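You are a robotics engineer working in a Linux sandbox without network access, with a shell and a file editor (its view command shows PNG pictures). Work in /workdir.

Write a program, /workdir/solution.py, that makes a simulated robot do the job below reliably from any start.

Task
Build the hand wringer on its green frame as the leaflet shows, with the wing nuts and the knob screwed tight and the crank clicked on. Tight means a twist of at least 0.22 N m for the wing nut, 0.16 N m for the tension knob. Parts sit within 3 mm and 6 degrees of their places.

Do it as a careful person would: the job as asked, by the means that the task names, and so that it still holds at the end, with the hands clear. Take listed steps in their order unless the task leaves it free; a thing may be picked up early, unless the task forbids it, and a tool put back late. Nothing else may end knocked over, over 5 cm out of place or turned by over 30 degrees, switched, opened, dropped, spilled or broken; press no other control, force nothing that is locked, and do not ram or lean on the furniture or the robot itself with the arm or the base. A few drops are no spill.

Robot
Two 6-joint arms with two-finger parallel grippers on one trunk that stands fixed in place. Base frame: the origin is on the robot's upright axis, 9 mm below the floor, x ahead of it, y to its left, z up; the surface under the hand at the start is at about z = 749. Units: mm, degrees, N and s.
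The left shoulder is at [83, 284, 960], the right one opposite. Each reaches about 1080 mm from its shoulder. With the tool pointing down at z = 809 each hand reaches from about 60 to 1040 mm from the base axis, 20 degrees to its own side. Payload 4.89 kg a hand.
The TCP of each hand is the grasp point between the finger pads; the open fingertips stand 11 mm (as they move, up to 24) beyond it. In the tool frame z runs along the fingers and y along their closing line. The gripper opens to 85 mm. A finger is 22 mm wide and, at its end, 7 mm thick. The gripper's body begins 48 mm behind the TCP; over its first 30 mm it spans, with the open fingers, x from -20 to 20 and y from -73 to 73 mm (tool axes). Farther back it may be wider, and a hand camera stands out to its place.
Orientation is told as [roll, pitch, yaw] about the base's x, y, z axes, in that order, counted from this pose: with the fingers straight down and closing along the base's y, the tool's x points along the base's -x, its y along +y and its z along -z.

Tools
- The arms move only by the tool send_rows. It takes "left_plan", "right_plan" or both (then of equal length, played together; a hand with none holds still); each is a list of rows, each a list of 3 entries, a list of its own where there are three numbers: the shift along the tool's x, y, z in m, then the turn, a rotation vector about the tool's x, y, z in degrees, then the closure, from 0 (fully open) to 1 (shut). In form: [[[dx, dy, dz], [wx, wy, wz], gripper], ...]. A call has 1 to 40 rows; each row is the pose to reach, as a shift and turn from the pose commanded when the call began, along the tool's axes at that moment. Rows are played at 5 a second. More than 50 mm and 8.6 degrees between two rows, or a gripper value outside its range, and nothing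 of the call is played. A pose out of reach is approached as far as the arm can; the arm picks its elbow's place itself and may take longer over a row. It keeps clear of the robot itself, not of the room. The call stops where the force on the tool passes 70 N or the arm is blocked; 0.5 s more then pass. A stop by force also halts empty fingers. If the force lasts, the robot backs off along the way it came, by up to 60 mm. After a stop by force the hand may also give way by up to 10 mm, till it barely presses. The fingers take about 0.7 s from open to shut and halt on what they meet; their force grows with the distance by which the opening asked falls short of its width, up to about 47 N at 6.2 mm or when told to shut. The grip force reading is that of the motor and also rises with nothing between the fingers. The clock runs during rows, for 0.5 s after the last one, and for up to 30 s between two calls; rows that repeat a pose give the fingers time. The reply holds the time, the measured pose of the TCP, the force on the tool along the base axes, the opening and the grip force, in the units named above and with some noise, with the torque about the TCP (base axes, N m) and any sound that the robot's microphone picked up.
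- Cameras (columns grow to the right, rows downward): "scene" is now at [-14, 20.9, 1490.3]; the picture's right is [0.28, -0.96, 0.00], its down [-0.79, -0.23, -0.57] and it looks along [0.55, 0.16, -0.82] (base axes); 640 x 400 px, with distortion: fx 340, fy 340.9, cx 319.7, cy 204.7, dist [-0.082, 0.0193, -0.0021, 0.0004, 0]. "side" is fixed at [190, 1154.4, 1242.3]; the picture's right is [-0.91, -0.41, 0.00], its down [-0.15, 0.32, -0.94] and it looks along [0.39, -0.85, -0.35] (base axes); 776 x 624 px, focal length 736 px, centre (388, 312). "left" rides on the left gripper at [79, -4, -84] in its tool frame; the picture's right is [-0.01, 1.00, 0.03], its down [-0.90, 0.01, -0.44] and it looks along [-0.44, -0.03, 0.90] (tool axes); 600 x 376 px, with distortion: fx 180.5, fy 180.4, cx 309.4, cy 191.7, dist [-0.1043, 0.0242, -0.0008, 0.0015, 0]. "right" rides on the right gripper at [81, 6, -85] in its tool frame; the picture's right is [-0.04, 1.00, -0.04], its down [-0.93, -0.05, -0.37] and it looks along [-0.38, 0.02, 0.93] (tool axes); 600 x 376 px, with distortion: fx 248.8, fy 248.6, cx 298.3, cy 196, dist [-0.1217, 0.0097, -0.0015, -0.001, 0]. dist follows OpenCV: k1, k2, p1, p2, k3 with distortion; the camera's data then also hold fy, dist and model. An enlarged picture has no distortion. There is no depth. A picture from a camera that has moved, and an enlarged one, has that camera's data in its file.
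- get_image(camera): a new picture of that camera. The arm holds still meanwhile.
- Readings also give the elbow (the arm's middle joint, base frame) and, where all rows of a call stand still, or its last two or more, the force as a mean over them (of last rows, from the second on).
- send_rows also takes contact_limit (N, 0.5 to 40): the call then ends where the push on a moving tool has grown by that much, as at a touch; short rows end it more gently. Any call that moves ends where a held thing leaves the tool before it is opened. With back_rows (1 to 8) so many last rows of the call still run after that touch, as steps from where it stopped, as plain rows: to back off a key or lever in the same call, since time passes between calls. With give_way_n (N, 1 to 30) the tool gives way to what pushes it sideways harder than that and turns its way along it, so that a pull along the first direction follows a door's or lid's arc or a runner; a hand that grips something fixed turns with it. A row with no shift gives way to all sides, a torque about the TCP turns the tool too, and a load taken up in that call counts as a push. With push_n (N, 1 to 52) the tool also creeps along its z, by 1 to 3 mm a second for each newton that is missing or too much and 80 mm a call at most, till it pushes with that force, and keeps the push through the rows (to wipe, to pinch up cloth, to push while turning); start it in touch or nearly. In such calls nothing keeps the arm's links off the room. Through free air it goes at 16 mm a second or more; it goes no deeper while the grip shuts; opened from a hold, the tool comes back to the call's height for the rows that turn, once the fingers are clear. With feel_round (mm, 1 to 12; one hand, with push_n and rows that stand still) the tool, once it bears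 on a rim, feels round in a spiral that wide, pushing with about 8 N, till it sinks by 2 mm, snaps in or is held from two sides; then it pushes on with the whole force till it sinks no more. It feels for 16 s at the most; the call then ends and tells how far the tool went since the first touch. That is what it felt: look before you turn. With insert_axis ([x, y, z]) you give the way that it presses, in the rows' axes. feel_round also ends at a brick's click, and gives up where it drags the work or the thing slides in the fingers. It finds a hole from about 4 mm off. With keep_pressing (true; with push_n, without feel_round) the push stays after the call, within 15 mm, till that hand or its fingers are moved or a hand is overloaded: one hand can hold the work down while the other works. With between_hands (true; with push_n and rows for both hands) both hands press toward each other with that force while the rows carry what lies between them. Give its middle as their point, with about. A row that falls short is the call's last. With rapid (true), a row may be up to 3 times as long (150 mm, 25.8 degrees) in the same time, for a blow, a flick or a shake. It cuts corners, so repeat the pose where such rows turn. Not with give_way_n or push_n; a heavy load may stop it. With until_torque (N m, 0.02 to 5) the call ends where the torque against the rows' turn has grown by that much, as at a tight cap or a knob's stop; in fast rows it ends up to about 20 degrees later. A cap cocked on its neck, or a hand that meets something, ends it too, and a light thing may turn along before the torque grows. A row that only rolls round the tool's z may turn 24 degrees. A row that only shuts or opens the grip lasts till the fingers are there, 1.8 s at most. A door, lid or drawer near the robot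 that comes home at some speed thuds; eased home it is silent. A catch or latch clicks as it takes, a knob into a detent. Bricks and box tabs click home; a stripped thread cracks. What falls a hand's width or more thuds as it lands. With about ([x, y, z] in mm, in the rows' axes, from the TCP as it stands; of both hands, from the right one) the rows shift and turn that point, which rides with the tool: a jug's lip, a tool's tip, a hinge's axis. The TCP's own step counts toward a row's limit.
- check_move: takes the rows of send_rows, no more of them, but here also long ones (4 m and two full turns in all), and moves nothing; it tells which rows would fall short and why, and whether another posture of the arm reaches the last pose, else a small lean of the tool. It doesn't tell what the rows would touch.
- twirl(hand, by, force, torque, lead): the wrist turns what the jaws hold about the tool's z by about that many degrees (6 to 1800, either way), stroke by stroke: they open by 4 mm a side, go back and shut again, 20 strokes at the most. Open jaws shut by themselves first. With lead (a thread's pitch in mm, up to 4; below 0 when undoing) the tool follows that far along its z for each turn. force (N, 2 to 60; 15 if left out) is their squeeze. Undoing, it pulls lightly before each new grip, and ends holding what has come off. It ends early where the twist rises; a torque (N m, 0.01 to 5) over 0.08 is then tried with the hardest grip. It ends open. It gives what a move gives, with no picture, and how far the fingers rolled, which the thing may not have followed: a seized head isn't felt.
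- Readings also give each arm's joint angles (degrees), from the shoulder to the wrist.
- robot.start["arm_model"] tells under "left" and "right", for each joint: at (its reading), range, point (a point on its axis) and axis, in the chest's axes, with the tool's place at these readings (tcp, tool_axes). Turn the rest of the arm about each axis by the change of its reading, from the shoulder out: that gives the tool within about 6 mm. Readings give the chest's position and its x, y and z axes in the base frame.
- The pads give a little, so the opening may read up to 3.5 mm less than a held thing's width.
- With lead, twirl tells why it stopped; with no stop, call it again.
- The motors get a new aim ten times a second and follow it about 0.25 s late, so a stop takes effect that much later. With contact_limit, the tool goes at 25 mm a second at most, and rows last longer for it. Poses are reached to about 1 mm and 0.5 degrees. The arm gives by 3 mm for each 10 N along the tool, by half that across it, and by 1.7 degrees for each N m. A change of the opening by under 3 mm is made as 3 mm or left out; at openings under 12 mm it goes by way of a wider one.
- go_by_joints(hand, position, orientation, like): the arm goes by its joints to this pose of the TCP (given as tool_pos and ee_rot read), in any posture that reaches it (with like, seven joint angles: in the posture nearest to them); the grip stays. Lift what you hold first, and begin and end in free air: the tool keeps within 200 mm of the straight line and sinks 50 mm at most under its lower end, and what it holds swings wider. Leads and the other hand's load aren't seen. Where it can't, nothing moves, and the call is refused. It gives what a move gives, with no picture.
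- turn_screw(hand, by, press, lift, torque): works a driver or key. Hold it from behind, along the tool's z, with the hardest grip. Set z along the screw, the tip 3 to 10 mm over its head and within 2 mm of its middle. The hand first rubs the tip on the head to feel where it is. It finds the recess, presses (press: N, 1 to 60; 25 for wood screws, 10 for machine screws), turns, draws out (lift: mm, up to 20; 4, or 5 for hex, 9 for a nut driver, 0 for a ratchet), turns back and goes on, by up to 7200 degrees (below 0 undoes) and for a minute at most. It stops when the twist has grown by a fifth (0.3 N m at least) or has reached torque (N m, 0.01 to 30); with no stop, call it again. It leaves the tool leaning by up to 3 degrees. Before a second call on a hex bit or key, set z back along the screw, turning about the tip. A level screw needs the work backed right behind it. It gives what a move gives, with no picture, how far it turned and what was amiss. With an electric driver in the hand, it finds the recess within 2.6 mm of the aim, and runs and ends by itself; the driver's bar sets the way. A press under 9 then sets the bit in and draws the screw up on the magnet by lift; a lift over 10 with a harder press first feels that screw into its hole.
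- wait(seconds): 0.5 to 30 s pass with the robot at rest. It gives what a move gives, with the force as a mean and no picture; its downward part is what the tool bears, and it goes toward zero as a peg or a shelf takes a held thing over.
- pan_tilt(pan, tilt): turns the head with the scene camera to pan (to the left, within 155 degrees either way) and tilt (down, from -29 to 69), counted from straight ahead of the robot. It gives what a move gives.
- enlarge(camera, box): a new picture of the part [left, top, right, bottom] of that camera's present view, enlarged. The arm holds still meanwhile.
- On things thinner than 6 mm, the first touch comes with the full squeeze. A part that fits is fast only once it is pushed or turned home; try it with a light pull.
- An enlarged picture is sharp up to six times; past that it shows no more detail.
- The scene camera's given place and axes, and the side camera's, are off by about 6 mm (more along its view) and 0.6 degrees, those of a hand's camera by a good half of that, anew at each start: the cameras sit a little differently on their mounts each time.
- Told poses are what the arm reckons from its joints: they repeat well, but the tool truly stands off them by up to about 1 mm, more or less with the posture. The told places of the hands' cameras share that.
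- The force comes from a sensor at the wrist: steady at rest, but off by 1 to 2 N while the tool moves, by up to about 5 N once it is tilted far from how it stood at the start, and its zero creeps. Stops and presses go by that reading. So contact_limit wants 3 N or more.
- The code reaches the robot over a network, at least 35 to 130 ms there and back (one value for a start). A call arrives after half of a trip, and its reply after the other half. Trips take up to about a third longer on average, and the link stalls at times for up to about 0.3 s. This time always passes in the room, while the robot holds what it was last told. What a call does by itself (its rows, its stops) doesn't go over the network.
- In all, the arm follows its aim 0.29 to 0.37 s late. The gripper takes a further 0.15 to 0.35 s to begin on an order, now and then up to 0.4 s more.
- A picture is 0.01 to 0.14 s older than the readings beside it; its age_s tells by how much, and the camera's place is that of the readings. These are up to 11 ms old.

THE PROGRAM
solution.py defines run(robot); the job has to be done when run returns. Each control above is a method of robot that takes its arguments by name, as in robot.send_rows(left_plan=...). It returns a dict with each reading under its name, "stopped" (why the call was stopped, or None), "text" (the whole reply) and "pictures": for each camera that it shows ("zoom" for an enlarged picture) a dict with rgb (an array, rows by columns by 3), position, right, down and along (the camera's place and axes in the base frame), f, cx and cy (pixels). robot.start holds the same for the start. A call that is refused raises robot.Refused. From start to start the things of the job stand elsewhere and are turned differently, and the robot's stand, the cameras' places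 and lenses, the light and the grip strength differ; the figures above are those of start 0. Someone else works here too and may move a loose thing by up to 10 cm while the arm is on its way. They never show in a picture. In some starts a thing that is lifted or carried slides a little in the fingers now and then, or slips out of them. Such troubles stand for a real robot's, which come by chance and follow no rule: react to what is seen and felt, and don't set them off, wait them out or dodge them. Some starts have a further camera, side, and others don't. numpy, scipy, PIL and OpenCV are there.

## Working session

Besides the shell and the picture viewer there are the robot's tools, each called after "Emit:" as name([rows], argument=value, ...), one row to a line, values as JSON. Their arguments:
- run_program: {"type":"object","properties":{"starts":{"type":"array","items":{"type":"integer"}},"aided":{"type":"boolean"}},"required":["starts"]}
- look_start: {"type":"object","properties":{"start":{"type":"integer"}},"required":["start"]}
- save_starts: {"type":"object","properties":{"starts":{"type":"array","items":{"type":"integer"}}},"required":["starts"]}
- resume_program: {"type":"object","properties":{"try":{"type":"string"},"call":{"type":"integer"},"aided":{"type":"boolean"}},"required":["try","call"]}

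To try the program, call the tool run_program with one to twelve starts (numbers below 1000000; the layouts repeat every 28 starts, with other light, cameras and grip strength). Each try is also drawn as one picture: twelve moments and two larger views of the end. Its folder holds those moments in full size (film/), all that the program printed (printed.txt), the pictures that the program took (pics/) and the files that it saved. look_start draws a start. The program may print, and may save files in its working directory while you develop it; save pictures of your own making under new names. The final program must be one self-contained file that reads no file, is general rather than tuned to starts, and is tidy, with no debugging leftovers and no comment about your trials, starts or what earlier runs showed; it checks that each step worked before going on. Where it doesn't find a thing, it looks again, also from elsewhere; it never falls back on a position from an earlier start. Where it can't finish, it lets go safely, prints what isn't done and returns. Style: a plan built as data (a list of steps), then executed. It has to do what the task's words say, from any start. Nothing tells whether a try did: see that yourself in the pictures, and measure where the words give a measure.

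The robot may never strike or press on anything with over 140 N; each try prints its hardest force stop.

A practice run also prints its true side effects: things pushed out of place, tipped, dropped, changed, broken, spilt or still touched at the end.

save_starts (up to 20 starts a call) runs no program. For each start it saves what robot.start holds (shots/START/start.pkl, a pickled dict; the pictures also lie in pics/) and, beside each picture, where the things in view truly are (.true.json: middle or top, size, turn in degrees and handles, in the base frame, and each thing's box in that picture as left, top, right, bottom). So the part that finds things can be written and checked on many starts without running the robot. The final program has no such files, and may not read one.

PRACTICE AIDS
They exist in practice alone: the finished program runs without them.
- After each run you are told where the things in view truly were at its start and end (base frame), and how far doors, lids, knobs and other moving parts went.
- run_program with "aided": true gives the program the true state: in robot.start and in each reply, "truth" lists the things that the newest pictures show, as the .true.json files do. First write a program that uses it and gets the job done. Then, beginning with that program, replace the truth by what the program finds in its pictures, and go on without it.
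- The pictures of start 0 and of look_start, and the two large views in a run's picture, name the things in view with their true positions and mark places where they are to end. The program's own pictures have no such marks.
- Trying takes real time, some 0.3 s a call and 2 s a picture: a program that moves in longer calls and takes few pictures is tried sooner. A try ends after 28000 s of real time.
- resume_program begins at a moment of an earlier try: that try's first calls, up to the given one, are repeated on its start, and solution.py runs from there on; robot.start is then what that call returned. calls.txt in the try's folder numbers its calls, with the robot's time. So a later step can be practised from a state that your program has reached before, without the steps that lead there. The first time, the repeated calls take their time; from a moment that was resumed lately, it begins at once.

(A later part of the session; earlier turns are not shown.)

```bash
cd /workdir/dev; cat p1_geom.py p2_parts.py
```

```text
import functools
import itertools
import math
from dataclasses import dataclass

import cv2
import numpy as np
from scipy.optimize import least_squares
from scipy.spatial import ConvexHull, KDTree
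from scipy.spatial.transform import Rotation


# ---------------------------------------------------------------- poses (4 x 4 matrices, mm and degrees)

def shift(x=0.0, y=0.0, z=0.0):
    T = np.eye(4)
    T[:3, 3] = x, y, z
    return T


def turn(x=0.0, y=0.0, z=0.0):
    T = np.eye(4)
    T[:3, :3] = cv2.Rodrigues(np.radians(np.array([x, y, z], float)))[0]
    return T


def motion(six):
    """The pose that is shifted by the first three numbers and turned by the last three."""
    T = turn(*six[3:])
    T[:3, 3] = six[:3]
    return T


def six_of(T):
    return np.r_[T[:3, 3], Rotation.from_matrix(T[:3, :3]).as_rotvec(degrees=True)]


def inv(T):
    U = np.eye(4)
    U[:3, :3] = T[:3, :3].T
    U[:3, 3] = -T[:3, :3].T @ T[:3, 3]
    return U


def apply(T, points):
    return np.asarray(points, float) @ T[:3, :3].T + T[:3, 3]


def unit(v):
    v = np.asarray(v, float)
    return v / np.maximum(np.linalg.norm(v, axis=-1, keepdims=True), 1e-9)


def heading(v):
    return math.degrees(math.atan2(v[1], v[0]))


def upright(pose):
    return shift(*pose[:3, 3]) @ turn(z=heading(pose[:3, 0]))


def wrap(angle, period=360.0):
    return (angle + period / 2) % period - period / 2


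def apart(A, B):
    """Distance and angle between two poses."""
    d = six_of(inv(A) @ B)
    return np.linalg.norm(d[:3]), np.linalg.norm(d[3:])


# ---------------------------------------------------------------- shapes made of convex solids

def box(xs, ys, zs):
    return np.array([(x, y, z) for x in xs for y in ys for z in zs], float)


def pm(half):
    return -half, half


def lathe(profile, at=(0, 0, 0), axis=2, sides=24):
    """A solid of revolution from (radius, height) pairs."""
    a = np.arange(sides) * 2 * np.pi / sides
    points = np.vstack([np.c_[r * np.cos(a), r * np.sin(a), np.full(sides, h)] for r, h in profile])
    return np.roll(points, axis + 1, axis=1) + at


def mirrored(solids, *axes):
    for axis in axes:
        solids = list(solids) + [s * np.where(np.arange(3) == axis, -1, 1) for s in solids]
    return solids


class Shape:
    """A union of convex solids, with the rims of its holes, and points strewn along its edges."""

    def __init__(self, solids, rims=(), step=2.0):
        self.solids = solids
        self.corners = np.vstack(list(solids) + [ring for ring, _ in rims])
        planes, edges, first = [], [], 0
        for k, solid in enumerate(solids):
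            hull = ConvexHull(solid)
            planes.append(np.unique(hull.equations.round(5), axis=0))
            for i, (triangle, others) in enumerate(zip(hull.simplices, hull.neighbors)):
                for opposite, j in enumerate(others):
                    n1, n2 = hull.equations[i, :3], hull.equations[j, :3]
                    if i < j and n1 @ n2 < 0.9995:
                        edges.append((*(np.delete(triangle, opposite) + first), k, *n1, *n2))
            first += len(solid)
        for ring, normal in rims:
            edges += [(first + i, first + (i + 1) % len(ring), -1, *normal, *normal) for i in range(len(ring))]
            first += len(ring)
        self.planes = np.vstack(planes)
        self.starts = np.cumsum([0] + [len(p) for p in planes[:-1]])
        self._strew(np.array(edges), step)
        self.low, self.high = self.corners.min(0), self.corners.max(0)
        self.centre = (self.low + self.high) / 2
        self.radius = np.linalg.norm(self.corners - self.centre, axis=1).max()
        skin = np.vstack([self.corners, self.points])
        self.skin = skin[np.unique(np.round(skin / 4), axis=0, return_index=True)[1]]

    def _strew(self, edges, step):
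        ends = edges[:, :2].astype(int)
        length = np.linalg.norm(self.corners[ends[:, 1]] - self.corners[ends[:, 0]], axis=1)
        count = np.maximum(1, np.round(length / step)).astype(int)
        which = np.repeat(np.arange(len(edges)), count)
        part = np.concatenate([(np.arange(n) + 0.5) / n for n in count])
        a, b = self.corners[ends[which, 0]], self.corners[ends[which, 1]]
        points, n1, n2 = a + (b - a) * part[:, None], edges[which, 3:6], edges[which, 6:9]
        rim = edges[which, 2] < 0
        off1 = self.depth(points + 0.1 * unit(n1 - n2) + 0.02 * n1) > 0
        off2 = self.depth(points + 0.1 * unit(n2 - n1) + 0.02 * n2) > 0
        ahead = self.depth(points + 0.1 * unit(n1 + n2)) > 0
        keep = rim | ~(off1 | off2) | ((off1 != off2) & ahead)
        self.points, self.along = points[keep], unit(b - a)[keep]
        self.n1, self.n2 = n1[keep], n2[keep]
        self.sharp = (rim | ((n1 * n2).sum(1) < 0.87))[keep]
        self.weight = (length / count / step)[which][keep]
        self.ends, self.part = ends[which][keep], part[keep]

    def depth(self, points):
        """How deep each point lies inside the shape (negative outside)."""
        height = points @ self.planes[:, :3].T + self.planes[:, 3]
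        return -np.maximum.reduceat(height, self.starts, axis=1).min(1)

    def hides(self, eye, points, slack=0.5):
        """Whether the shape lies between the eye and each point."""
        ray = (points - eye).astype(np.float32)
        rate = ray @ self.planes[:, :3].T.astype(np.float32)
        rate[np.abs(rate) < 1e-6] = 1e-6
        at = -(self.planes[:, :3] @ eye + self.planes[:, 3] + 0.05).astype(np.float32) / rate
        enter = np.maximum.reduceat(np.where(rate < 0, at, 0), self.starts, axis=1)
        leave = np.minimum.reduceat(np.where(rate > 0, at, 1), self.starts, axis=1)
        return ((leave - enter) * np.linalg.norm(ray, axis=1)[:, None] > slack * 0.1).any(1)

    def edges_seen(self, eye, most=None):
        """Indices of the edge points that show from the eye, and which of them are on an outline."""
        to_eye = eye - self.points
        f1, f2 = (self.n1 * to_eye).sum(1) > 0, (self.n2 * to_eye).sum(1) > 0
        index = np.flatnonzero((f1 != f2) | (self.sharp & f1))
        if most and len(index) > most:
            index = index[np.linspace(0, len(index) - 1, most).astype(int)]
        index = index[~self.hides(eye, self.points[index])]
        return index, (f1 != f2)[index]


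def distance(shape, pose, other, other_pose, limit):
    """About how far two shapes are apart, up to the limit; negative where they overlap."""
    T = inv(other_pose) @ pose
    if np.linalg.norm(apply(T, shape.centre) - other.centre) < shape.radius + other.radius + limit:
        for a, b, U in ((shape, other, T), (other, shape, inv(T))):
            points = apply(U, a.skin)
            points = points[((points > b.low - limit) & (points < b.high + limit)).all(1)]
            if len(points):
                limit = min(limit, -b.depth(points).max())
    return limit


# ---------------------------------------------------------------- pictures

class Picture:
    """A picture with its camera. A hand's picture keeps the tool's pose, so the camera's mount can be corrected."""

    def __init__(self, data, pose=None, tool=None):
        self.rgb = data["rgb"]
        self.height, self.width = self.rgb.shape[:2]
        self.f = np.array([data["f"], data.get("fy", data["f"])], float)
        self.centre = np.array([data["cx"], data["cy"]], float)
        self.dist = None if data.get("dist") is None else np.array(data["dist"], float)
        self.pose = camera_pose(data) if pose is None else pose
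        self.tool = tool
        self.smooth = cv2.GaussianBlur(np.sqrt(self.rgb.astype(np.float32) + 6) * 16, (0, 0), 0.8)

    def pixels(self, points):
        """Pixels of points that are given in the camera's axes."""
        xy = points[:, :2] / np.maximum(points[:, 2:], 1.0)
        if self.dist is not None:
            k1, k2, p1, p2, _ = self.dist
            x, y = xy.T
            r2 = np.minimum(x * x + y * y, 0.9 / (3 * abs(k1)) if k2 < 0.45 * k1 * k1 else 9)
            xy = xy * (1 + k1 * r2 + k2 * r2 * r2)[:, None] + np.c_[2 * p1 * x * y + p2 * (r2 + 2 * x * x),
                                                                    2 * p2 * x * y + p1 * (r2 + 2 * y * y)]
        return xy * self.f + self.centre

    def project(self, points):
        return self.pixels(apply(inv(self.pose), np.atleast_2d(points)))

    def inside(self, uv, margin=0):
        return (uv >= margin).all(-1) & (uv <= np.array([self.width, self.height]) - 1 - margin).all(-1)

    def rays(self, uv):
        xy = (np.atleast_2d(uv) - self.centre) / self.f
        if self.dist is not None:
            xy = cv2.undistortPointsIter(xy[:, None].astype(float), np.eye(3), self.dist, None, None,
                                         (cv2.TERM_CRITERIA_COUNT, 30, 0))[:, 0]
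        return unit(np.c_[xy, np.ones(len(xy))] @ self.pose[:3, :3].T)

    def on_level(self, uv, z):
        """Where the rays of these pixels meet the level z."""
        rays = self.rays(uv)
        return self.pose[:3, 3] + rays * (z - self.pose[2, 3]) / np.minimum(rays[:, 2:], -0.05)

    def scale(self, point):
        """Pixels to the millimetre at a point."""
        return self.f[0] / max((point - self.pose[:3, 3]) @ self.pose[:3, 2], 30.0)


def camera_pose(data):
    T = shift(*data["position"])
    T[:3, :3] = Rotation.from_matrix(np.c_[data["right"], data["down"], data["along"]]).as_matrix()
    return T


def sample(image, uv):
    uv = uv.astype(np.float32)
    flat = uv.reshape(len(uv), -1, 2)
    values = cv2.remap(image, flat[..., 0], flat[..., 1], cv2.INTER_LINEAR, borderMode=cv2.BORDER_REPLICATE)
    return values.reshape(uv.shape[:-1] + image.shape[2:])


# ---------------------------------------------------------------- fitting a shape to the edges in pictures

def shown_edges(picture, shape, in_camera, screens=(), most=700):
    """The edge points that show when the shape has this pose in the camera's axes: indices, pixels, normals,
    and which are on an outline. Screens are other shapes, with their poses in the base frame, that may hide it."""
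    index, outline = shape.edges_seen(inv(in_camera)[:3, 3], most)
    points = apply(in_camera, shape.points[index])
    uv = picture.pixels(points)
    along = picture.pixels(points + 0.2 * shape.along[index] @ in_camera[:3, :3].T) - uv
    keep = picture.inside(uv, 3) & (points[:, 2] > 20)
    keep &= np.linalg.norm(along, axis=1) * points[:, 2] > 0.05 * picture.f[0]
    for screen, pose in screens:
        if keep.any():
            T = inv(pose) @ picture.pose
            keep[keep] = ~screen.hides(T[:3, 3], apply(T, points[keep]))
    return index[keep], uv[keep], unit(along[keep])[:, ::-1] * [1, -1], outline[keep]


def edge_offsets(picture, uv, normal, reach, choices=3):
    """The strongest edges across each point within reach pixels: their offsets and strengths."""
    steps = np.arange(-math.ceil(reach) - 2, math.ceil(reach) + 3)
    line = uv[:, None] + normal[:, None] * steps[:, None]
    side = (normal[:, ::-1] * [1, -1])[:, None]
    profile = sum(sample(picture.smooth, line + k * side) for k in (-2, -1, 0, 1, 2)) / 5
    slope = np.linalg.norm(profile[:, 2:] - profile[:, :-2], axis=2) / 2
    before, here, after = slope[:, :-2], slope[:, 1:-1], slope[:, 2:]
    peak = np.where((here > before) & (here >= after), here, 0)
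    offset = steps[2:-2] + 0.5 * (before - after) / np.minimum(before - 2 * here + after, -1e-6)
    best = np.argsort(-peak, axis=1)[:, :choices]
    return np.take_along_axis(offset, best, 1), np.take_along_axis(peak, best, 1)


def edge_matches(picture, shape, in_camera, reach, screens, most=700):
    """For the shape's edge points: their indices, normals and which are on an outline; where the picture has edges
    across them within reach (mm), how far these are trusted, and the reach in pixels. None if the shape is hidden."""
    index, uv, normal, outline = shown_edges(picture, shape, in_camera, screens, most)
    if len(index) < 5:
        return None
    width = max(reach * picture.f[0] / np.median(apply(in_camera, shape.points[index])[:, 2]), 2.0)
    offset, strength = edge_offsets(picture, uv, normal, width)
    trust = np.clip((strength - 1.0) / np.where(outline, 9.0, 6.0)[:, None], 0, 1)
    return index, normal, outline, (uv * normal).sum(1)[:, None] + offset, trust, width


@dataclass
class Fit:
    x: np.ndarray
    support: float = 0.0      # the share of the outline that has an edge under it
    merit: float = 0.0        # how closely all its edges are met


def fit_edges(views, shape, place, spread, reaches, screens=(), start=0.0):
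    """Finds the numbers x for which the shape, at place(x, picture) in each camera's axes, lies on the pictures'
    edges. spread tells how far each number may be from zero; reaches (mm) are the search widths, round by round."""
    x, spread = np.zeros(len(spread)) + start, np.asarray(spread, float)
    for reach in reaches:
        matches = [(picture, edge_matches(picture, shape, place(x, picture), reach, screens)) for picture in views]
        matches = [(picture, *match) for picture, match in matches if match]
        for narrowing in (0.7, 0.5, 0.35, 0.3):
            lhs, rhs, held, shown = np.diag(1 / spread ** 2), -x / spread ** 2, np.zeros(2), np.full(2, 1e-9)
            for picture, index, normal, outline, found, trust, width in matches:
                def across(y):
                    return (picture.pixels(apply(place(y, picture), shape.points[index])) * normal).sum(1)
                now = across(x)
                slope = np.stack([(across(x + 0.01 * e) - now) / 0.01 for e in np.eye(len(x))], 1)
                miss = found - now[:, None]
                vote = trust * np.exp(-0.5 * (miss / max(width * narrowing, 0.7)) ** 2)
                pick = vote.argmax(1)[:, None]
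                miss, vote = np.take_along_axis(miss, pick, 1)[:, 0], np.take_along_axis(vote, pick, 1)[:, 0]
                length = shape.weight[index]
                lhs += slope.T @ (slope * (0.5 * vote * length)[:, None])
                rhs += slope.T @ (miss * 0.5 * vote * length)
                held += (length * outline * np.minimum(1, 3 * vote)) @ (np.abs(miss) < max(1.5, width / 2)), length @ np.sqrt(vote)
                shown += length @ outline, length.sum()
            x = x + np.linalg.solve(lhs, rhs)
    return Fit(x, *held / shown)


def shaken(fit, views, shape, place, spread, screens):
    """The best of a fit and of further fits from close by, as it may have caught on a neighbouring edge."""
    sizes = np.r_[[1.6] * 3, [min(8, 100 / shape.radius)] * 3, np.zeros(len(spread) - 6)]
    starts = [fit.x + sign * step for step in np.diag(sizes)[(np.array(spread) >= 1) & (sizes > 0)] for sign in (-1, 1)]
    return max([fit] + [fit_edges(views, shape, place, spread, (1.2, 0.8, 0.6), screens, start) for start in starts],
               key=lambda other: other.merit)


def refine(views, shape, pose, spread, reaches, screens=(), axes=None, shake=False):
    """The shape's pose fitted to the pictures, and the fit's support. The six spreads count about the shape's
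    middle, along the given axes (those of the base if none are given)."""
    pivot = shift(*apply(pose, shape.centre))
    if axes is not None:
        pivot[:3, :3] = axes[:3, :3]
    rest = inv(pivot) @ pose

    def place(x, picture):
        return inv(picture.pose) @ pivot @ motion(x) @ rest
    fit = fit_edges(views, shape, place, spread, reaches, screens)
    if shake:
        fit = shaken(fit, views, shape, place, spread, screens)
    return pivot @ motion(fit.x) @ rest, fit.support


# ---------------------------------------------------------------- the gripper

X, Y, Z = np.eye(3)
FULL_GAP = 85.0


def fingertip(gap):
    """How far the fingertips stand beyond the TCP at this opening."""
    return math.sqrt(57.5 ** 2 - (37 - (FULL_GAP - gap) / 2) ** 2) - 33


def slab(half, outline):
    return np.array([(x, y, z) for y, z in outline for x in pm(half)], float)


@functools.lru_cache(None)
def gripper(gap, whole=True):
    """The gripper in the tool's axes, at an opening of whole millimetres; if whole, with its wrist and camera."""
    y, t = gap / 2, fingertip(gap)
    swing = math.asin(37 / 57.5) - math.asin((37 - (FULL_GAP - gap) / 2) / 57.5)
    ky = 30.6 + 31.5 * math.cos(swing) + 3.75 * math.sin(swing)
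    kz = -83.5 + 31.5 * math.sin(swing) - 3.75 * math.cos(swing)
    finger = [box(pm(11), (y, y + 7), (t - 37.5, t)),
              slab(7.5, [(y + 7, t - 4), (y + 12.5, t - 6), (y + 13, t - 38), (y + 7, t - 38)]),
              slab(13.5, [(y + 7, t - 42), (y + 28, t - 44), (y + 31, t - 49), (ky + 6, kz), (ky, kz - 6), (ky - 6, kz)]),
              slab(19.5, [(y + 2, t - 43), (y + 8, t - 38), (y + 14, t - 44), (19, -82), (8, -77)]),
              slab(7, [(25, -90), (ky, kz - 6), (ky, kz + 6), (25, -78)])]
    body = [np.vstack([box(pm(17), pm(24), (-60,)), lathe([(39, -100), (39, -145)], sides=12)]),
            lathe([(41, -145), (41, -200)], sides=12), box((-55, -30), pm(25), (-130, -85)),
            apply(shift(86, 0, -94) @ turn(y=-25), box(pm(19), pm(21), pm(17))), box((35, 80), pm(8), (-130, -98))]
    return Shape(mirrored(finger, 1) + (body if whole else body[:1]), step=5.0)


@dataclass(eq=False)
class Grasp:
    pose: np.ndarray      # of the tool, in the part's axes
    width: float
    cost: float = 0.0

    @property
    def opening(self):
        return min(FULL_GAP, self.width + 13)


ALL_ROUND = tuple(range(-180, 180, 15))


def pinches(points, closing, width, beyond, tilts=(0,), approach=-Z):
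    """Grasps that close through one of the points and whose fingertips reach so far beyond it; the tool is
    tilted about the closing line, and either way round. Earlier points and depths are the better ones."""
    found = []
    for (i, point), (j, depth), tilt in itertools.product(enumerate(points), enumerate(beyond), tilts):
        z = turn(*closing * tilt)[:3, :3] @ approach
        T = shift(*(point + z * (depth - fingertip(width))))
        T[:3, :3] = np.c_[np.cross(closing, z), closing, z]
        found += [Grasp(T @ turn(z=spin), width, 0.5 * i + j + abs(tilt) / 15) for spin in (0, 180)]
    return found


def along(ys, z):
    return [(0, y, z) for y in ys]


# ---------------------------------------------------------------- the wringer
# The frame's axes: x across it, y along the rollers toward the gears, z up from the table under its middle.

POST_Y, POST_TOP, SLOT_FLOOR, STUD_TOP = 105.0, 198.0, 58.0, 226.3
GREY_AXIS, WHITE_AXIS, BRIDGE_TOP, BOSS_TOP, BAR_TOP = 82.0, 127.5, 210.0, 218.0, 191.0
STUDS = ((-26.0, POST_Y), (26.0, -POST_Y))


def rim(radius, at, axis=2, side=1):
    return lathe([(radius, 0)], at, axis, 16), side * np.eye(3)[axis]


def peg(radius, bottom, top, x=0.0, y=0.0, chamfer=1.2):
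    return lathe([(radius, bottom), (radius, top - chamfer), (radius - chamfer, top)], (x, y, 0), sides=16)


def frame_shape():
    post = np.vstack([box((10.5, 36), (100, 110), (SLOT_FLOOR, POST_TOP - 5)), box((13.5, 36), (101.5, 108.5), (POST_TOP,))])
    solids = mirrored([post, box((30.2, 83.8), (73.2, 99.8), (73, 80)), peg(3.5, 80, 91.3, 60, 82)], 0, 1)
    solids += mirrored([box(pm(36), (100, 110), (8, SLOT_FLOOR)), box(pm(19.8), (88, 91), (8, 12))], 1)
    solids += mirrored([box((28, 31), pm(59.8), (8, 12)), box((32.8, 36.6), (110, 149), (50, 60)),
                        box((24, 32.8), (110, 117), (50, 59))], 0)
    solids += [box(pm(44.6), (-121.8, 150.5), (0, 8)), box(pm(36.6), (110, 149), (8, 50)),
               box(pm(36.6), (149, 152.3), (50, 60.5))]
    for x, y in STUDS:
        solids += [peg(4, POST_TOP, STUD_TOP, x, y, 1.0), peg(3.85, POST_TOP, 208.3, -x, y)]
    return Shape(solids, step=3.0)


def bearing_solids():
    horn = np.vstack([box((10.3, 18), (5.7, 11.7), (14,)), box((11.8, 18), (7.1, 11.7), (23,))])
    return [box(pm(10), pm(5.7), (0, 14))] + mirrored([box(pm(18), (5.7, 11.7), (0, 14))], 1) + mirrored([horn], 0, 1)


def roller_solids():
    return [lathe([(21, -91.5), (23, -89.5), (23, 89.5), (21, 91.5)], axis=1, sides=32),
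            lathe([(9.9, -120.5), (9.9, 120.5)], axis=1), lathe([(25.8, 120.5), (25.8, 132.5)], axis=1)]


def pan_outline(inset, z):
    corner = np.array([(19.9, 79.9, z)]) + (6 - inset) * np.array([X, unit(X + Y), Y])
    return np.vstack([corner, corner[::-1] * [-1, 1, 1], corner * [-1, -1, 1], corner[::-1] * [1, -1, 1]])


def nut_solids():
    outline = ((6, 1.8), (11.5, 1.8), (19.8, 12), (19.8, 21.3), (12.8, 21.3), (6, 10))
    return [lathe([(9, 0), (9, 11)])] + mirrored([np.array([(x, y, z) for x, z in outline for y in pm(1.8)])], 0)


def leaflet_shape():
    lean = turn(y=30)
    cells = [box((0,), (y, y + 134.4), (z, z + 87))[[0, 1, 3, 2]] for y in (-201.6, -67.2, 67.2) for z in (8, 95, 182)]
    return Shape([apply(lean, box((0, 2), pm(210), (0, 297)))], [(apply(lean, cell), -lean[:3, 0]) for cell in cells], step=6.0)


def spins(step, height=0.0):
    """Turns about z in these steps; with a height, also those of a part of that height turned upside down."""
    flips = [UPRIGHT] + [shift(z=height) @ turn(y=180)] * bool(height)
    return [flip @ turn(z=angle) for flip in flips for angle in range(0, 360, step)]


UPRIGHT = np.eye(4)


@dataclass(eq=False)
class Kind:
    name: str
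    paints: str                   # of its solids, in order; the last one is for all the rest
    shape: Shape
    count: int = 1
    twins: tuple = (UPRIGHT,)     # turns that leave it the same
    faces: tuple = (UPRIGHT,)     # turns from its own axes to the ways in which it lies; it is set down on the first
    tumbled: tuple = ()           # further ways in which it may come to lie
    holds: tuple = ()             # grasps with which it is fitted
    others: tuple = ()            # further grasps, to move it or to turn it over on the table
    raised: float = 0.0           # how far above the table it is kept
    round: bool = False           # whether its turn about its own z is of no account
    wrench: Grasp = None          # the grasp with which it is screwed down
    pitch: float = 0.0

    def __post_init__(self):
        self.faces = [self.resting(face, self.raised) for face in self.faces]
        self.tumbled = [self.resting(face, 0) for face in self.tumbled]

    def resting(self, face, height):
        x, y, _ = apply(face, self.shape.centre)
        return shift(-x, -y, height - apply(face, self.shape.corners)[:, 2].min()) @ face


LITTLE = (0, -15, 15)
SLIGHT = LITTLE + (-30, 30)
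HALFWAY = (-45, 45, -37, 37, -53, 53)

FRAME = Kind("frame", "green", frame_shape())
PAN = Kind(
    "drip pan", "steel", Shape([np.vstack([pan_outline(0, 0), pan_outline(0, 21.7)])], [(pan_outline(2, 21.7), Z)]),
    twins=spins(180),
    holds=pinches(along((22, 10, 35), 15), X, 52, (6,), LITTLE),
    others=pinches(along((0, 45, 65), 15), X, 52, (6,), SLIGHT))
PALE = Kind(
    "pale bearing block", "wood", Shape(bearing_solids(), step=1.0),
    count=2, twins=spins(180), tumbled=[turn(x=90), turn(y=90), turn(x=180)],
    holds=pinches([(0, 0, 9.5)], Y, 23.4, (4.5, 1.5, -0.5), SLIGHT + (-45, 45, -53, 53)),
    others=pinches([(0, 0, 9.5)], Y, 23.4, (4.5, 0), ALL_ROUND) + pinches([(0, 0, 9.5)], X, 36, (4.5, 0), ALL_ROUND))
DARK = Kind(
    "dark bearing block", "brown",
    Shape([solid * [1, 1, -1] + [0, 0, 23] for solid in bearing_solids()] + [peg(5.2, 23, 34, chamfer=2)], step=1.0),
    count=2, twins=spins(180), tumbled=[turn(x=90), turn(y=90), turn(x=126), turn(y=143.4)],
    holds=pinches([(0, 0, 17)], Y, 23.4, (4,), SLIGHT),
    others=pinches([(0, 0, 16)], Y, 23.4, (5, 0), ALL_ROUND) + pinches([(0, 0, 16)], X, 36, (5, 0), ALL_ROUND))
SPRING = Kind(
    "coil spring", "wire", Shape([lathe([(9.2, 0.5), (9.2, 27)])], [rim(6.8, (0, 0, 27)), rim(6.8, (0, 0, 0.5), side=-1)], step=1.0),
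    count=2, twins=spins(30, 27.5), tumbled=[turn(x=90)], round=True,
    holds=pinches([(0, 0, 17)], Y, 18.4, (5,), SLIGHT),
    others=pinches([(0, 0, 16)], Y, 18.4, (5, 0, -1.5), ALL_ROUND))
GREY = Kind(
    "grey roller", "grey steel", Shape(roller_solids() + [lathe([(6.3, -139), (6.3, -120.5)], axis=1)]),
    tumbled=[turn(x=0.8)], raised=4.9,
    holds=pinches(along((15, -15, 28), 0), X, 46, (11,), LITTLE))
WHITE = Kind("white roller", "white steel", Shape(roller_solids()), tumbled=[turn(x=0.8)], raised=4.9, holds=GREY.holds)
BAR = Kind(
    "pressure bar", "brown", Shape([box(pm(15), pm(98.4), (0, 12))] + mirrored([box(pm(9.7), (98.4, 115.2), (0, 12))], 1)),
    twins=spins(180),
    holds=pinches(along((0, 20, 40), 7), X, 30, (4.5, 2), LITTLE),
    others=pinches(along((60, 80), 7), X, 30, (4.5, 0), SLIGHT))
GUARD = Kind(
    "gear guard", "red",
    Shape([box(pm(31.9), (12.4, 14.9), (0, 107.7)), box(pm(29.4), (-14.9, 12.4), (105.2, 107.7))]
          + mirrored([box((29.4, 31.9), (-14.9, 12.4), (0, 107.7))], 0)),
    tumbled=[turn(x=90), turn(x=-90), turn(y=90), turn(y=-90), turn(x=180)],
    holds=pinches([(0, 3, 97)], X, 64, (8,), SLIGHT),
    others=pinches([(0, 0, 95), (0, 0, 80)], X, 64, (8, 4), ALL_ROUND) + pinches([(-22, 0, 99), (22, 0, 99)], Y, 29.8, (8,), ALL_ROUND))
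BRIDGE = Kind(
    "top bridge", "green",
    Shape([box(pm(13.9), pm(93.6), (0, 12)), lathe([(13, 12), (13, 20)])] + mirrored([box(pm(35.9), (93.6, 116.4), (0, 12))], 1),
          [rim(4.75, (x, y, 12)) for x in pm(26) for y in pm(POST_Y)] + [rim(6.6, (0, 0, 20))]),
    twins=spins(180),
    holds=pinches(along((0, 20, 40), 7), X, 28, (4.5, 2), LITTLE),
    others=pinches(along((60, 75), 7), X, 28, (4.5, 0), SLIGHT))
NUT = Kind(
    "wing nut", "brass", Shape(nut_solids(), [rim(3.9, (0, 0, 0), side=-1), rim(3.9, (0, 0, 11))], step=1.0),
    count=2, twins=spins(180), faces=[UPRIGHT] + [turn(x=90) @ turn(z=roll) for roll in (0, -21, 21)],
    tumbled=[turn(x=125)], round=True,
    holds=pinches([(0, 0, 10.5)], X, 39.8, (1.3, -0.2, -1.9, -3.5), (0,) + HALFWAY),
    others=pinches([(0, 0, 15)], X, 39.8, (2.2, 1), (-118, 118)) + pinches([(0, 0, 16)], X, 39.8, (6,), (-90, 90)),
    wrench=pinches([(0, 0, 16.5)], X, 39.8, (8,))[0], pitch=1.25)
KNOB = Kind(
    "tension knob", "black steel",
    Shape([np.vstack([lathe([(20, 49), (20, 60.5)], sides=6), lathe([(10.6, 44.6)], sides=6)]),
           lathe([(3.9, 0), (4.8, 1), (4.8, 44.6)], sides=16)], step=1.0),
    twins=spins(60), faces=[turn(x=90) @ turn(z=90), turn(x=90)], tumbled=[turn(x=74), turn(x=180)], round=True,
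    holds=pinches([(0, 0, 55)], Y, 38, (8,), HALFWAY),
    others=pinches([(0, 0, 55)], Y, 38, (8,), ALL_ROUND) + pinches([(0, 0, 30)], Y, 9.6, (4,), ALL_ROUND),
    wrench=pinches([(0, 0, 55)], Y, 38, (12,))[0], pitch=1.5)
BOARD = Kind(
    "feed board", "wood", Shape([box(pm(26), pm(97), (0, 12))], [rim(4.25, (0, y, 12)) for y in pm(82)]),
    count=2, twins=spins(180),
    holds=pinches(along((0, 15, -15), 7), X, 52, (4.5,)),
    others=pinches(along((30, 50, 70), 7), X, 52, (4.5, 0), SLIGHT))
CRANK = Kind(
    "crank", "red red wood",
    Shape([lathe([(12.8, -23.5), (12.8, 0)], axis=1), box((0, 65.5), (-21.8, -12.2), pm(4.8)),
           lathe([(8.8, -21.8), (13, -32), (13, -76), (9, -82)], (58, 0, 0), axis=1)],
          [(box(pm(5.85), (0,), pm(5.85))[[0, 1, 3, 2]], Y)], step=1.5),
    tumbled=[turn(y=180)],
    holds=[g for side in (-Z, Z) for g in pinches([(58, -45, 0)], X, 26, (10, 7), SLIGHT, side)],
    others=[g for side in (-Z, Z) for g in pinches([(28, -17, 0)], Y, 9.8, (9, 4), SLIGHT, side)])
SQUARE = Shape([box(pm(5.5), (-18.5, 0), pm(5.5)), lathe([(9.9, 0), (9.9, 3.5)], axis=1)], step=0.7)      # the grey roller's end
STAND = Kind(
    "wooden stand", "wood", Shape([box(pm(26), pm(26), (0, 3.3)), box(pm(20), pm(20), (3.3, 24))]),
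    twins=spins(90), faces=[UPRIGHT, turn(x=180)])
CRADLE = Kind("cradle", "wood", Shape([box(pm(20), pm(49), (0, 5))] + mirrored([box(pm(72), (48, 62), (0, 8))], 1)))
LEAFLET = Kind("leaflet", "print", leaflet_shape())
FACING = (FRAME, LEAFLET)      # these face the robot
LOOSE = (GUARD, BRIDGE, CRANK, BOARD, BAR, GREY, WHITE, PAN, KNOB, STAND, DARK, NUT, PALE, SPRING)
```

```bash
cd /workdir/dev; cat p3_robot.py p5_world.py
```

```text
# ---------------------------------------------------------------- the arms and cameras

class Trouble(Exception):
    """Something did not go as it should; the step looks again and retries."""


DOWN = turn(y=180)
SCATTER = np.diag([0.3, 0.3, 0.3, 0.2, 0.2, 0.2]) ** 2


def upright_tool(x, y, z, yaw=0.0):
    return shift(x, y, z) @ turn(z=yaw) @ DOWN


def between(A, B, length=40.0, angle=7.5):
    """Poses in even steps from A (left out) to B."""
    d = six_of(inv(A) @ B)
    n = max(1, math.ceil(np.linalg.norm(d[:3]) / length), math.ceil(np.linalg.norm(d[3:]) / angle))
    return [A @ motion(d * k / n) for k in range(1, n + 1)]


def enlarged(robot, camera, view, points, margin):
    """An enlarged picture of the part of the view that holds the points."""
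    near = np.atleast_2d(points)
    near = near[(near - view.pose[:3, 3]) @ view.pose[:3, 2] > 25]
    size = np.array([view.width, view.height], float)
    uv = np.clip(view.project(near), 0, size) if len(near) else np.array([[0, 0], size])
    pad = margin * view.scale(near.mean(0)) if len(near) else 0
    half = size / 2 * np.clip(((np.ptp(uv, axis=0) + 2 * pad) / size).max(), 1 / 6, 1)
    if half[0] > 0.42 * size[0]:
        return robot.get_image(camera=camera)["pictures"][camera]
    middle = np.clip((uv.min(0) + uv.max(0)) / 2, half, size - half)
    return robot.enlarge(camera=camera, box=[int(v) for v in np.r_[middle - half, middle + half]])["pictures"]["zoom"]


class Arm:
    def __init__(self, robot, name):
        self.robot, self.name = robot, name
        self.side = 1 if name == "left" else -1
        model = robot.start["arm_model"][name]
        point, axis = np.array(model["point"]) + robot.start["chest position"], np.array(model["axis"])
        across, wrist = axis[1], point[6] + axis[6] * ((point[5] - point[6]) @ axis[6])
        self.shoulder = np.r_[point[0, :2], point[1, 2]]
        self.upper, self.fore, self.knuckle = (np.linalg.norm(np.cross(b - a, across)) for a, b in
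                                               ((point[1], point[3]), (point[3], point[4]), (point[4], wrist)))
        self.offset = (wrist - point[0]) @ across
        self.hand = np.linalg.norm(np.array(model["tcp"]) + robot.start["chest position"] - wrist)
        self.closure, self.load = 0.0, None
        self.barred = []          # places to which the wrist did not get
        self.read(robot.start)
        self.aim, self.doubt = self.pose, 0.05 * SCATTER
        self.view = Picture(robot.start["pictures"][name])
        self.told_mount = inv(self.pose) @ self.view.pose
        self.mount = self.told_mount.copy()

    def read(self, reply):
        self.pose = shift(*reply[self.name + "_tool_pos"])
        self.pose[:3, :3] = Rotation.from_euler("xyz", reply[self.name + "_ee_rot"], degrees=True).as_matrix() @ DOWN[:3, :3]
        self.gap = reply[self.name + "_finger_gap"]
        self.force = np.array(reply[self.name + "_contact_force"])
        self.torque = np.array(reply[self.name + "_wrist_torque"])
        self.spin = reply[self.name + "_joint angles"][-1]
        self.reply = reply
        return reply

    def posture(self, tool):
        """For a pose of the tool: the arm's heading, the wrist's spin and points along the arm's last links,
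        or None where the arm cannot take it with ease."""
        z = tool[:3, 2]
        wrist = tool[:3, 3] - self.hand * z
        span = wrist - self.shoulder
        if math.hypot(*span[:2]) < abs(self.offset) + 60 or (wrist[0] < 230 and abs(wrist[1]) < 300):
            return None
        course = math.atan2(span[1], span[0]) - math.asin(self.offset / math.hypot(*span[:2]))
        ahead = np.array([math.cos(course), math.sin(course), 0])
        across = np.array([-ahead[1], ahead[0], 0])
        if abs(z @ across) > 0.93:
            return None
        link = unit(np.cross(z, across))
        knuckle = wrist - self.knuckle * link
        r, h = (knuckle - self.shoulder) @ ahead, knuckle[2] - self.shoulder[2]
        cosine = (r * r + h * h - self.upper ** 2 - self.fore ** 2) / (2 * self.upper * self.fore)
        if not -0.88 < cosine < 0.975:
            return None
        bend = math.acos(cosine)
        lean = math.atan2(r, h) - math.atan2(self.fore * math.sin(bend), self.upper + self.fore * cosine)
        pitch = math.degrees(lean + bend + math.atan2(link[2], link @ ahead))
        spin = math.degrees(math.atan2(-np.cross(link, tool[:3, 0]) @ -z, -link @ tool[:3, 0]))
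        if not -55 < pitch < 262:
            return None
        elbow = self.shoulder + self.upper * (math.sin(lean) * ahead + math.cos(lean) * Z)
        forearm = knuckle - self.offset * across
        outward = -np.sign(self.offset) * across
        links = ((wrist + 45 * z, wrist - 20 * z), (wrist, knuckle - 20 * link), (knuckle, forearm + 25 * outward), (forearm, elbow))
        links = np.vstack([np.linspace(a, b, 2 + int(np.linalg.norm(a - b) / 35)) for a, b in links])
        if np.linalg.norm(links[:, :2] - self.shoulder[:2] * [1, -1], axis=1).min() < 300:
            return None
        return math.degrees(course), spin, links

    def reckon(self, aim, doubt=0.0, at_rest=True):
        """Rows count from the commanded pose, which is not told: it is tracked, and drawn toward the measured one."""
        step = inv(self.aim) @ aim
        carry = np.kron(np.eye(2), step[:3, :3].T)
        carry[:3, 3:] = step[:3, :3].T @ np.cross(np.radians(step[:3, 3]), np.eye(3))
        self.aim, self.doubt = aim, carry @ self.doubt @ carry.T + (doubt + 0.003) * SCATTER
        miss = six_of(inv(aim) @ self.pose)
        if np.linalg.norm(miss[:3]) > 2: say("  MISS", self.robot._n, miss, at_rest, self.force, self.reply[self.name + "_joint angles"], self.reply["text"][:200] if np.linalg.norm(miss[:3]) > 6 else "")      # dev
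        if at_rest and np.linalg.norm(self.force[:2]) < 4 and abs(self.force[2]) < 9:
            if miss @ np.linalg.solve(self.doubt + SCATTER, miss) > 40:
                self.doubt += 20 * SCATTER
            gain = self.doubt @ np.linalg.inv(self.doubt + SCATTER)
            self.aim, self.doubt = aim @ motion(gain @ miss), self.doubt - gain @ self.doubt

    def halted(self, expected):
        """Whether the last call stopped early, as it might. Any other stop is trouble, and so is a load that is gone."""
        stopped = self.reply["stopped"] or ""
        if self.load and (self.gap < self.load.gap - 4 or "left the tool" in stopped):
            raise Trouble("the %s slipped from the fingers" % self.load.thing.kind.name)
        if stopped and not expected:
            raise Trouble(stopped)
        return bool(stopped)

    def follow(self, poses, gap=None, settle=0, **stops):
        """Plays the poses, as rows; returns whether one of the stops ended them."""
        if gap is not None:
            self.closure = float(np.clip(1 - gap / FULL_GAP, 0, 1))
        poses = list(poses) + [poses[-1]] * settle
        while poses:
            back, rows = inv(self.aim), []
            for pose in poses[:40]:
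                d = six_of(back @ pose)
                if np.linalg.norm(d[3:]) > 165:
                    break
                rows.append([(d[:3] / 1000).tolist(), d[3:].tolist(), self.closure])
            if self.read(self.robot.send_rows(**{self.name + "_plan": rows}, **stops))["stopped"]:
                line = [T for a, b in zip([self.aim] + poses, poses[:len(rows)]) for T in between(a, b, 0.5, 0.5)]
                self.reckon(min(line, key=lambda T: sum(apart(T, self.pose))), 2)
            else:
                self.reckon(poses[len(rows) - 1], at_rest=len(rows) == len(poses))
            if self.halted(stops):
                return True
            poses = poses[len(rows):]
            if poses:
                poses = between(self.aim, poses[0], 48, 8.4) + poses[1:]
        return False

    def move(self, goal, length=40.0, angle=7.5, **options):
        return self.follow(between(self.aim, goal, length, angle), **options)

    def settle_at(self, goal):
        """Goes gently to a nearby pose, exactly if it is in free air."""
        for _ in range(3):
            if self.move(goal, 5, 2, settle=1, contact_limit=12) or apart(self.pose, goal)[0] < 0.7:
                break

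    def feel_to(self, goal, limit=6.0, length=3.0):
        """Goes straight to the pose, slowly; returns whether the tool met something on the way."""
        return self.move(goal, length, 1.5, contact_limit=limit)

    def roll(self, angle, step=22.5, pitch=0.0, **stops):
        """Turns the tool about its own axis, along a thread of that pitch; returns whether a stop ended the turn."""
        count = math.ceil(abs(angle) / step)
        for turns in np.array_split(np.full(count, angle / count), math.ceil(count / 40)):
            before = self.spin
            rows = [[[0, 0, pitch * a / 360e3], [0, 0, a], self.closure] for a in turns.cumsum().tolist()]
            stopped = self.read(self.robot.send_rows(**{self.name + "_plan": rows}, **stops))["stopped"]
            done = before - self.spin if stopped else turns.sum()
            self.reckon(self.aim @ shift(z=pitch * done / 360) @ turn(z=done), 2 if stopped else 0)
            if self.halted(stops):
                return True
        return False

    def set_gap(self, gap):
        self.follow([self.aim], gap)

    def look(self, points, margin=12.0):
        self.view.pose = self.pose @ self.mount
        data = enlarged(self.robot, self.name, self.view, points, margin)
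        tool = camera_pose(data) @ inv(self.told_mount)
        return Picture(data, tool @ self.mount, tool)

    def screen(self, picture):
        return gripper(round(min(max(self.gap, 0), FULL_GAP)), False), picture.tool


# ---------------------------------------------------------------- what stands where, and the ways between

@dataclass(eq=False)
class Thing:
    kind: Kind
    pose: np.ndarray
    state: str = "loose"      # or "held", "lost", "fitted", "fixed"

    @property
    def corners(self):
        return apply(self.pose, self.kind.shape.corners)

    @property
    def centre(self):
        return apply(self.pose, self.kind.shape.centre)


@dataclass
class Load:
    thing: Thing
    grasp: Grasp
    pose: np.ndarray          # of the thing, in the tool's axes
    gap: float = 0.0

    def tool_at(self, pose):
        """The tool's pose that brings the thing to this pose."""
        spin = heading((self.grasp.pose @ self.pose)[:3, 0]) if self.thing.kind.round else 0
        return pose @ turn(z=spin) @ inv(self.pose)


def lifted(pose, height):
    return shift(z=height) @ pose


def backed(tool, length):
    return tool @ shift(z=-length)


def lean_and_yaw(tool):
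    """The tool's orientation as a lean from straight down, after a turn about the upright."""
    axis = np.cross(-Z, tool[:3, 2])
    lean = unit(axis) * math.degrees(math.atan2(np.linalg.norm(axis), -tool[2, 2]))
    return lean, heading(-(turn(*-lean) @ tool)[:3, 0])


BENCH_HEIGHT = 745.0      # a first guess, till the frame is found


class World:
    LINK_RADIUS = 62.0

    def __init__(self, robot):
        self.robot = robot
        self.arms = [Arm(robot, "left"), Arm(robot, "right")]
        self.things = []
        self.frame = None

    @property
    def table(self):
        return self.frame.pose[2, 3] if self.frame else BENCH_HEIGHT

    def of(self, kind, state=None):
        return [thing for thing in self.things if thing.kind is kind and state in (None, thing.state)]

    def screens(self, picture, arm=None, but=None):
        """What may hide a thing in this picture."""
        near = [(t.kind.shape, t.pose) for t in self.things if t is not but and t.state != "held"]
        return near + ([arm.screen(picture)] if arm else [])

    def clearance(self, arm, tool, gap, load=None, skip=(), limit=25.0, floor=True):
        """How far the hand, its arm and its load keep from everything, up to the limit; None if out of reach."""
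        posture = arm.posture(tool)
        if posture is None:
            return None
        links = posture[2]
        bodies = [(gripper(round(gap)), tool)] + ([(load.thing.kind.shape, tool @ load.pose)] if load else [])
        if floor:
            limit = min(limit, min(apply(T, s.corners)[:, 2].min() for s, T in bodies) - self.table + 1)
        limit = min(limit, links[:, 2].min() - self.LINK_RADIUS - self.table)
        for thing in self.things:
            if thing.state != "held" and thing not in skip and not (load and thing is load.thing):
                for shape, pose in bodies:
                    limit = distance(shape, pose, thing.kind.shape, thing.pose, limit)
                near = links[np.linalg.norm(links - thing.centre, axis=1) < thing.kind.shape.radius + 80]
                if len(near):
                    skin = apply(thing.pose, thing.kind.shape.skin[::3])
                    limit = min(limit, np.linalg.norm(near[:, None] - skin, axis=2).min() - self.LINK_RADIUS,
                                -thing.kind.shape.depth(apply(inv(thing.pose), near)).max() + 25)
        return limit

    def is_clear(self, arm, tools, gap, margin, **more):
        for tool in tools:
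            room = self.clearance(arm, tool, gap, limit=margin, **more)
            if room is None or room < margin:
                return False
        return True

    def sweep(self, arm, A, B, height):
        """Up from A to the height, across to over B and down; the wrist keeps away from its stop."""
        (lean_a, yaw_a), (lean_b, yaw_b) = lean_and_yaw(A), lean_and_yaw(B)
        ends = [arm.posture(T) for T in (A, B)]
        yaw_a, yaw_b = (yaw if end is None else end[0] + end[1] + wrap(yaw - end[0] - end[1])
                        for yaw, end in zip((yaw_a, yaw_b), ends))
        a, b = np.r_[A[:2, 3], max(height, A[2, 3]), lean_a, yaw_a], np.r_[B[:2, 3], max(height, B[2, 3]), lean_b, yaw_b]
        n = max(1, math.ceil(np.linalg.norm((b - a)[:3]) / 40),
                math.ceil((np.linalg.norm(lean_b - lean_a) + abs(yaw_b - yaw_a)) / 8))
        across = [shift(*v[:3]) @ turn(*v[3:6]) @ turn(z=v[6]) @ DOWN for v in np.linspace(a, b, n + 1)]
        rise = between(A, across[0]) if height > A[2, 3] + 0.5 else []
        sink = between(across[-1], B) if height > B[2, 3] + 0.5 else []
        return rise, across, sink

    def straight_route(self, arm, A, B, gap, load):
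        """A low, clear way for the tool up from A, straight across and down to B, or None."""
        room = [self.clearance(arm, T, gap, load) for T in (A, B)]
        if room[1] is None:
            return None
        room = [-99 if r is None else min(r - 1.5, 12) for r in room]
        low, high = sorted((A[2, 3], B[2, 3]))

        @functools.lru_cache(None)
        def free_above(end, height):
            return room[end] == -99 or self.is_clear(arm, [lifted((A, B)[end], height)], gap, min(room[end], 2.5), load=load)
        for height in np.r_[np.arange(high, max(high + 1, self.table + 480), 30), np.arange(high - 50, low - 50, -50)]:
            rise, across, sink = self.sweep(arm, A, B, height)
            postures = [arm.posture(T) for T in across[1:]]
            spun = [posture[1] for posture in postures if posture]
            halves = [T for a, b in zip(across[:-1], across[1:]) for T in between(a, b, 21, 4.2)]
            if all(postures) and np.abs(spun).max() < 174 and (np.abs(np.diff(spun)) < 60).all() \
                    and all(free_above(end, h) for end in (0, 1) for h in range(15, int(height - (A, B)[end][2, 3]) + 1, 15)) \
                    and self.is_clear(arm, halves[:-1], gap, max(room) if len(across) > 3 else min(room), load=load):
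                return rise + across[1:] + sink
        return None

    def route(self, arm, A, B, gap, load=None):
        """A clear way from A to B, if need be with a step away from the frame or round by the robot's side; or None."""
        way, outward = self.straight_route(arm, A, B, gap, load), self.frame.pose[:3, 0] if self.frame else X
        if way or arm.posture(B) is None:
            return way
        asides = [shift(*outward * length) @ T for length in (-35, 35, -70, 70) for T in (A, B)]
        rounds = [upright_tool(x, arm.side * y, self.table + 350) for x, y in ((470, 250), (400, 60), (560, 480))]
        for via in asides[:4] + rounds + asides[4:]:
            first = self.is_clear(arm, [via], gap, 4, load=load) and self.straight_route(arm, A, via, gap, load)
            second = first and self.straight_route(arm, via, B, gap, load)
            if second:
                return first + second
        return None

    def park_pose(self, arm):
        return upright_tool(330, arm.side * 740, self.table + 380, arm.side * 45)

    def go(self, arm, goal, gap=None):
        """Takes the tool to the goal, with the other arm out of the way."""
        other = self.arms[1 - self.arms.index(arm)]
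        if goal is not None and apart(other.pose, self.park_pose(other))[0] > 20:
            self.go(other, None)
        goal = self.park_pose(arm) if goal is None else goal
        way = self.route(arm, arm.aim, goal, max(arm.gap, gap or 0, 0), arm.load)
        if way is None:
            raise Trouble("no clear way for the %s arm" % arm.name)
        arm.follow(way or [goal], gap, settle=2)
        if 3 < apart(arm.pose, goal)[0] < 60:
            arm.settle_at(goal)
        if apart(arm.pose, goal)[0] > 8:
            arm.barred.append(backed(goal, arm.hand)[:3, 3])
            raise Trouble("the %s arm fell short" % arm.name)
```

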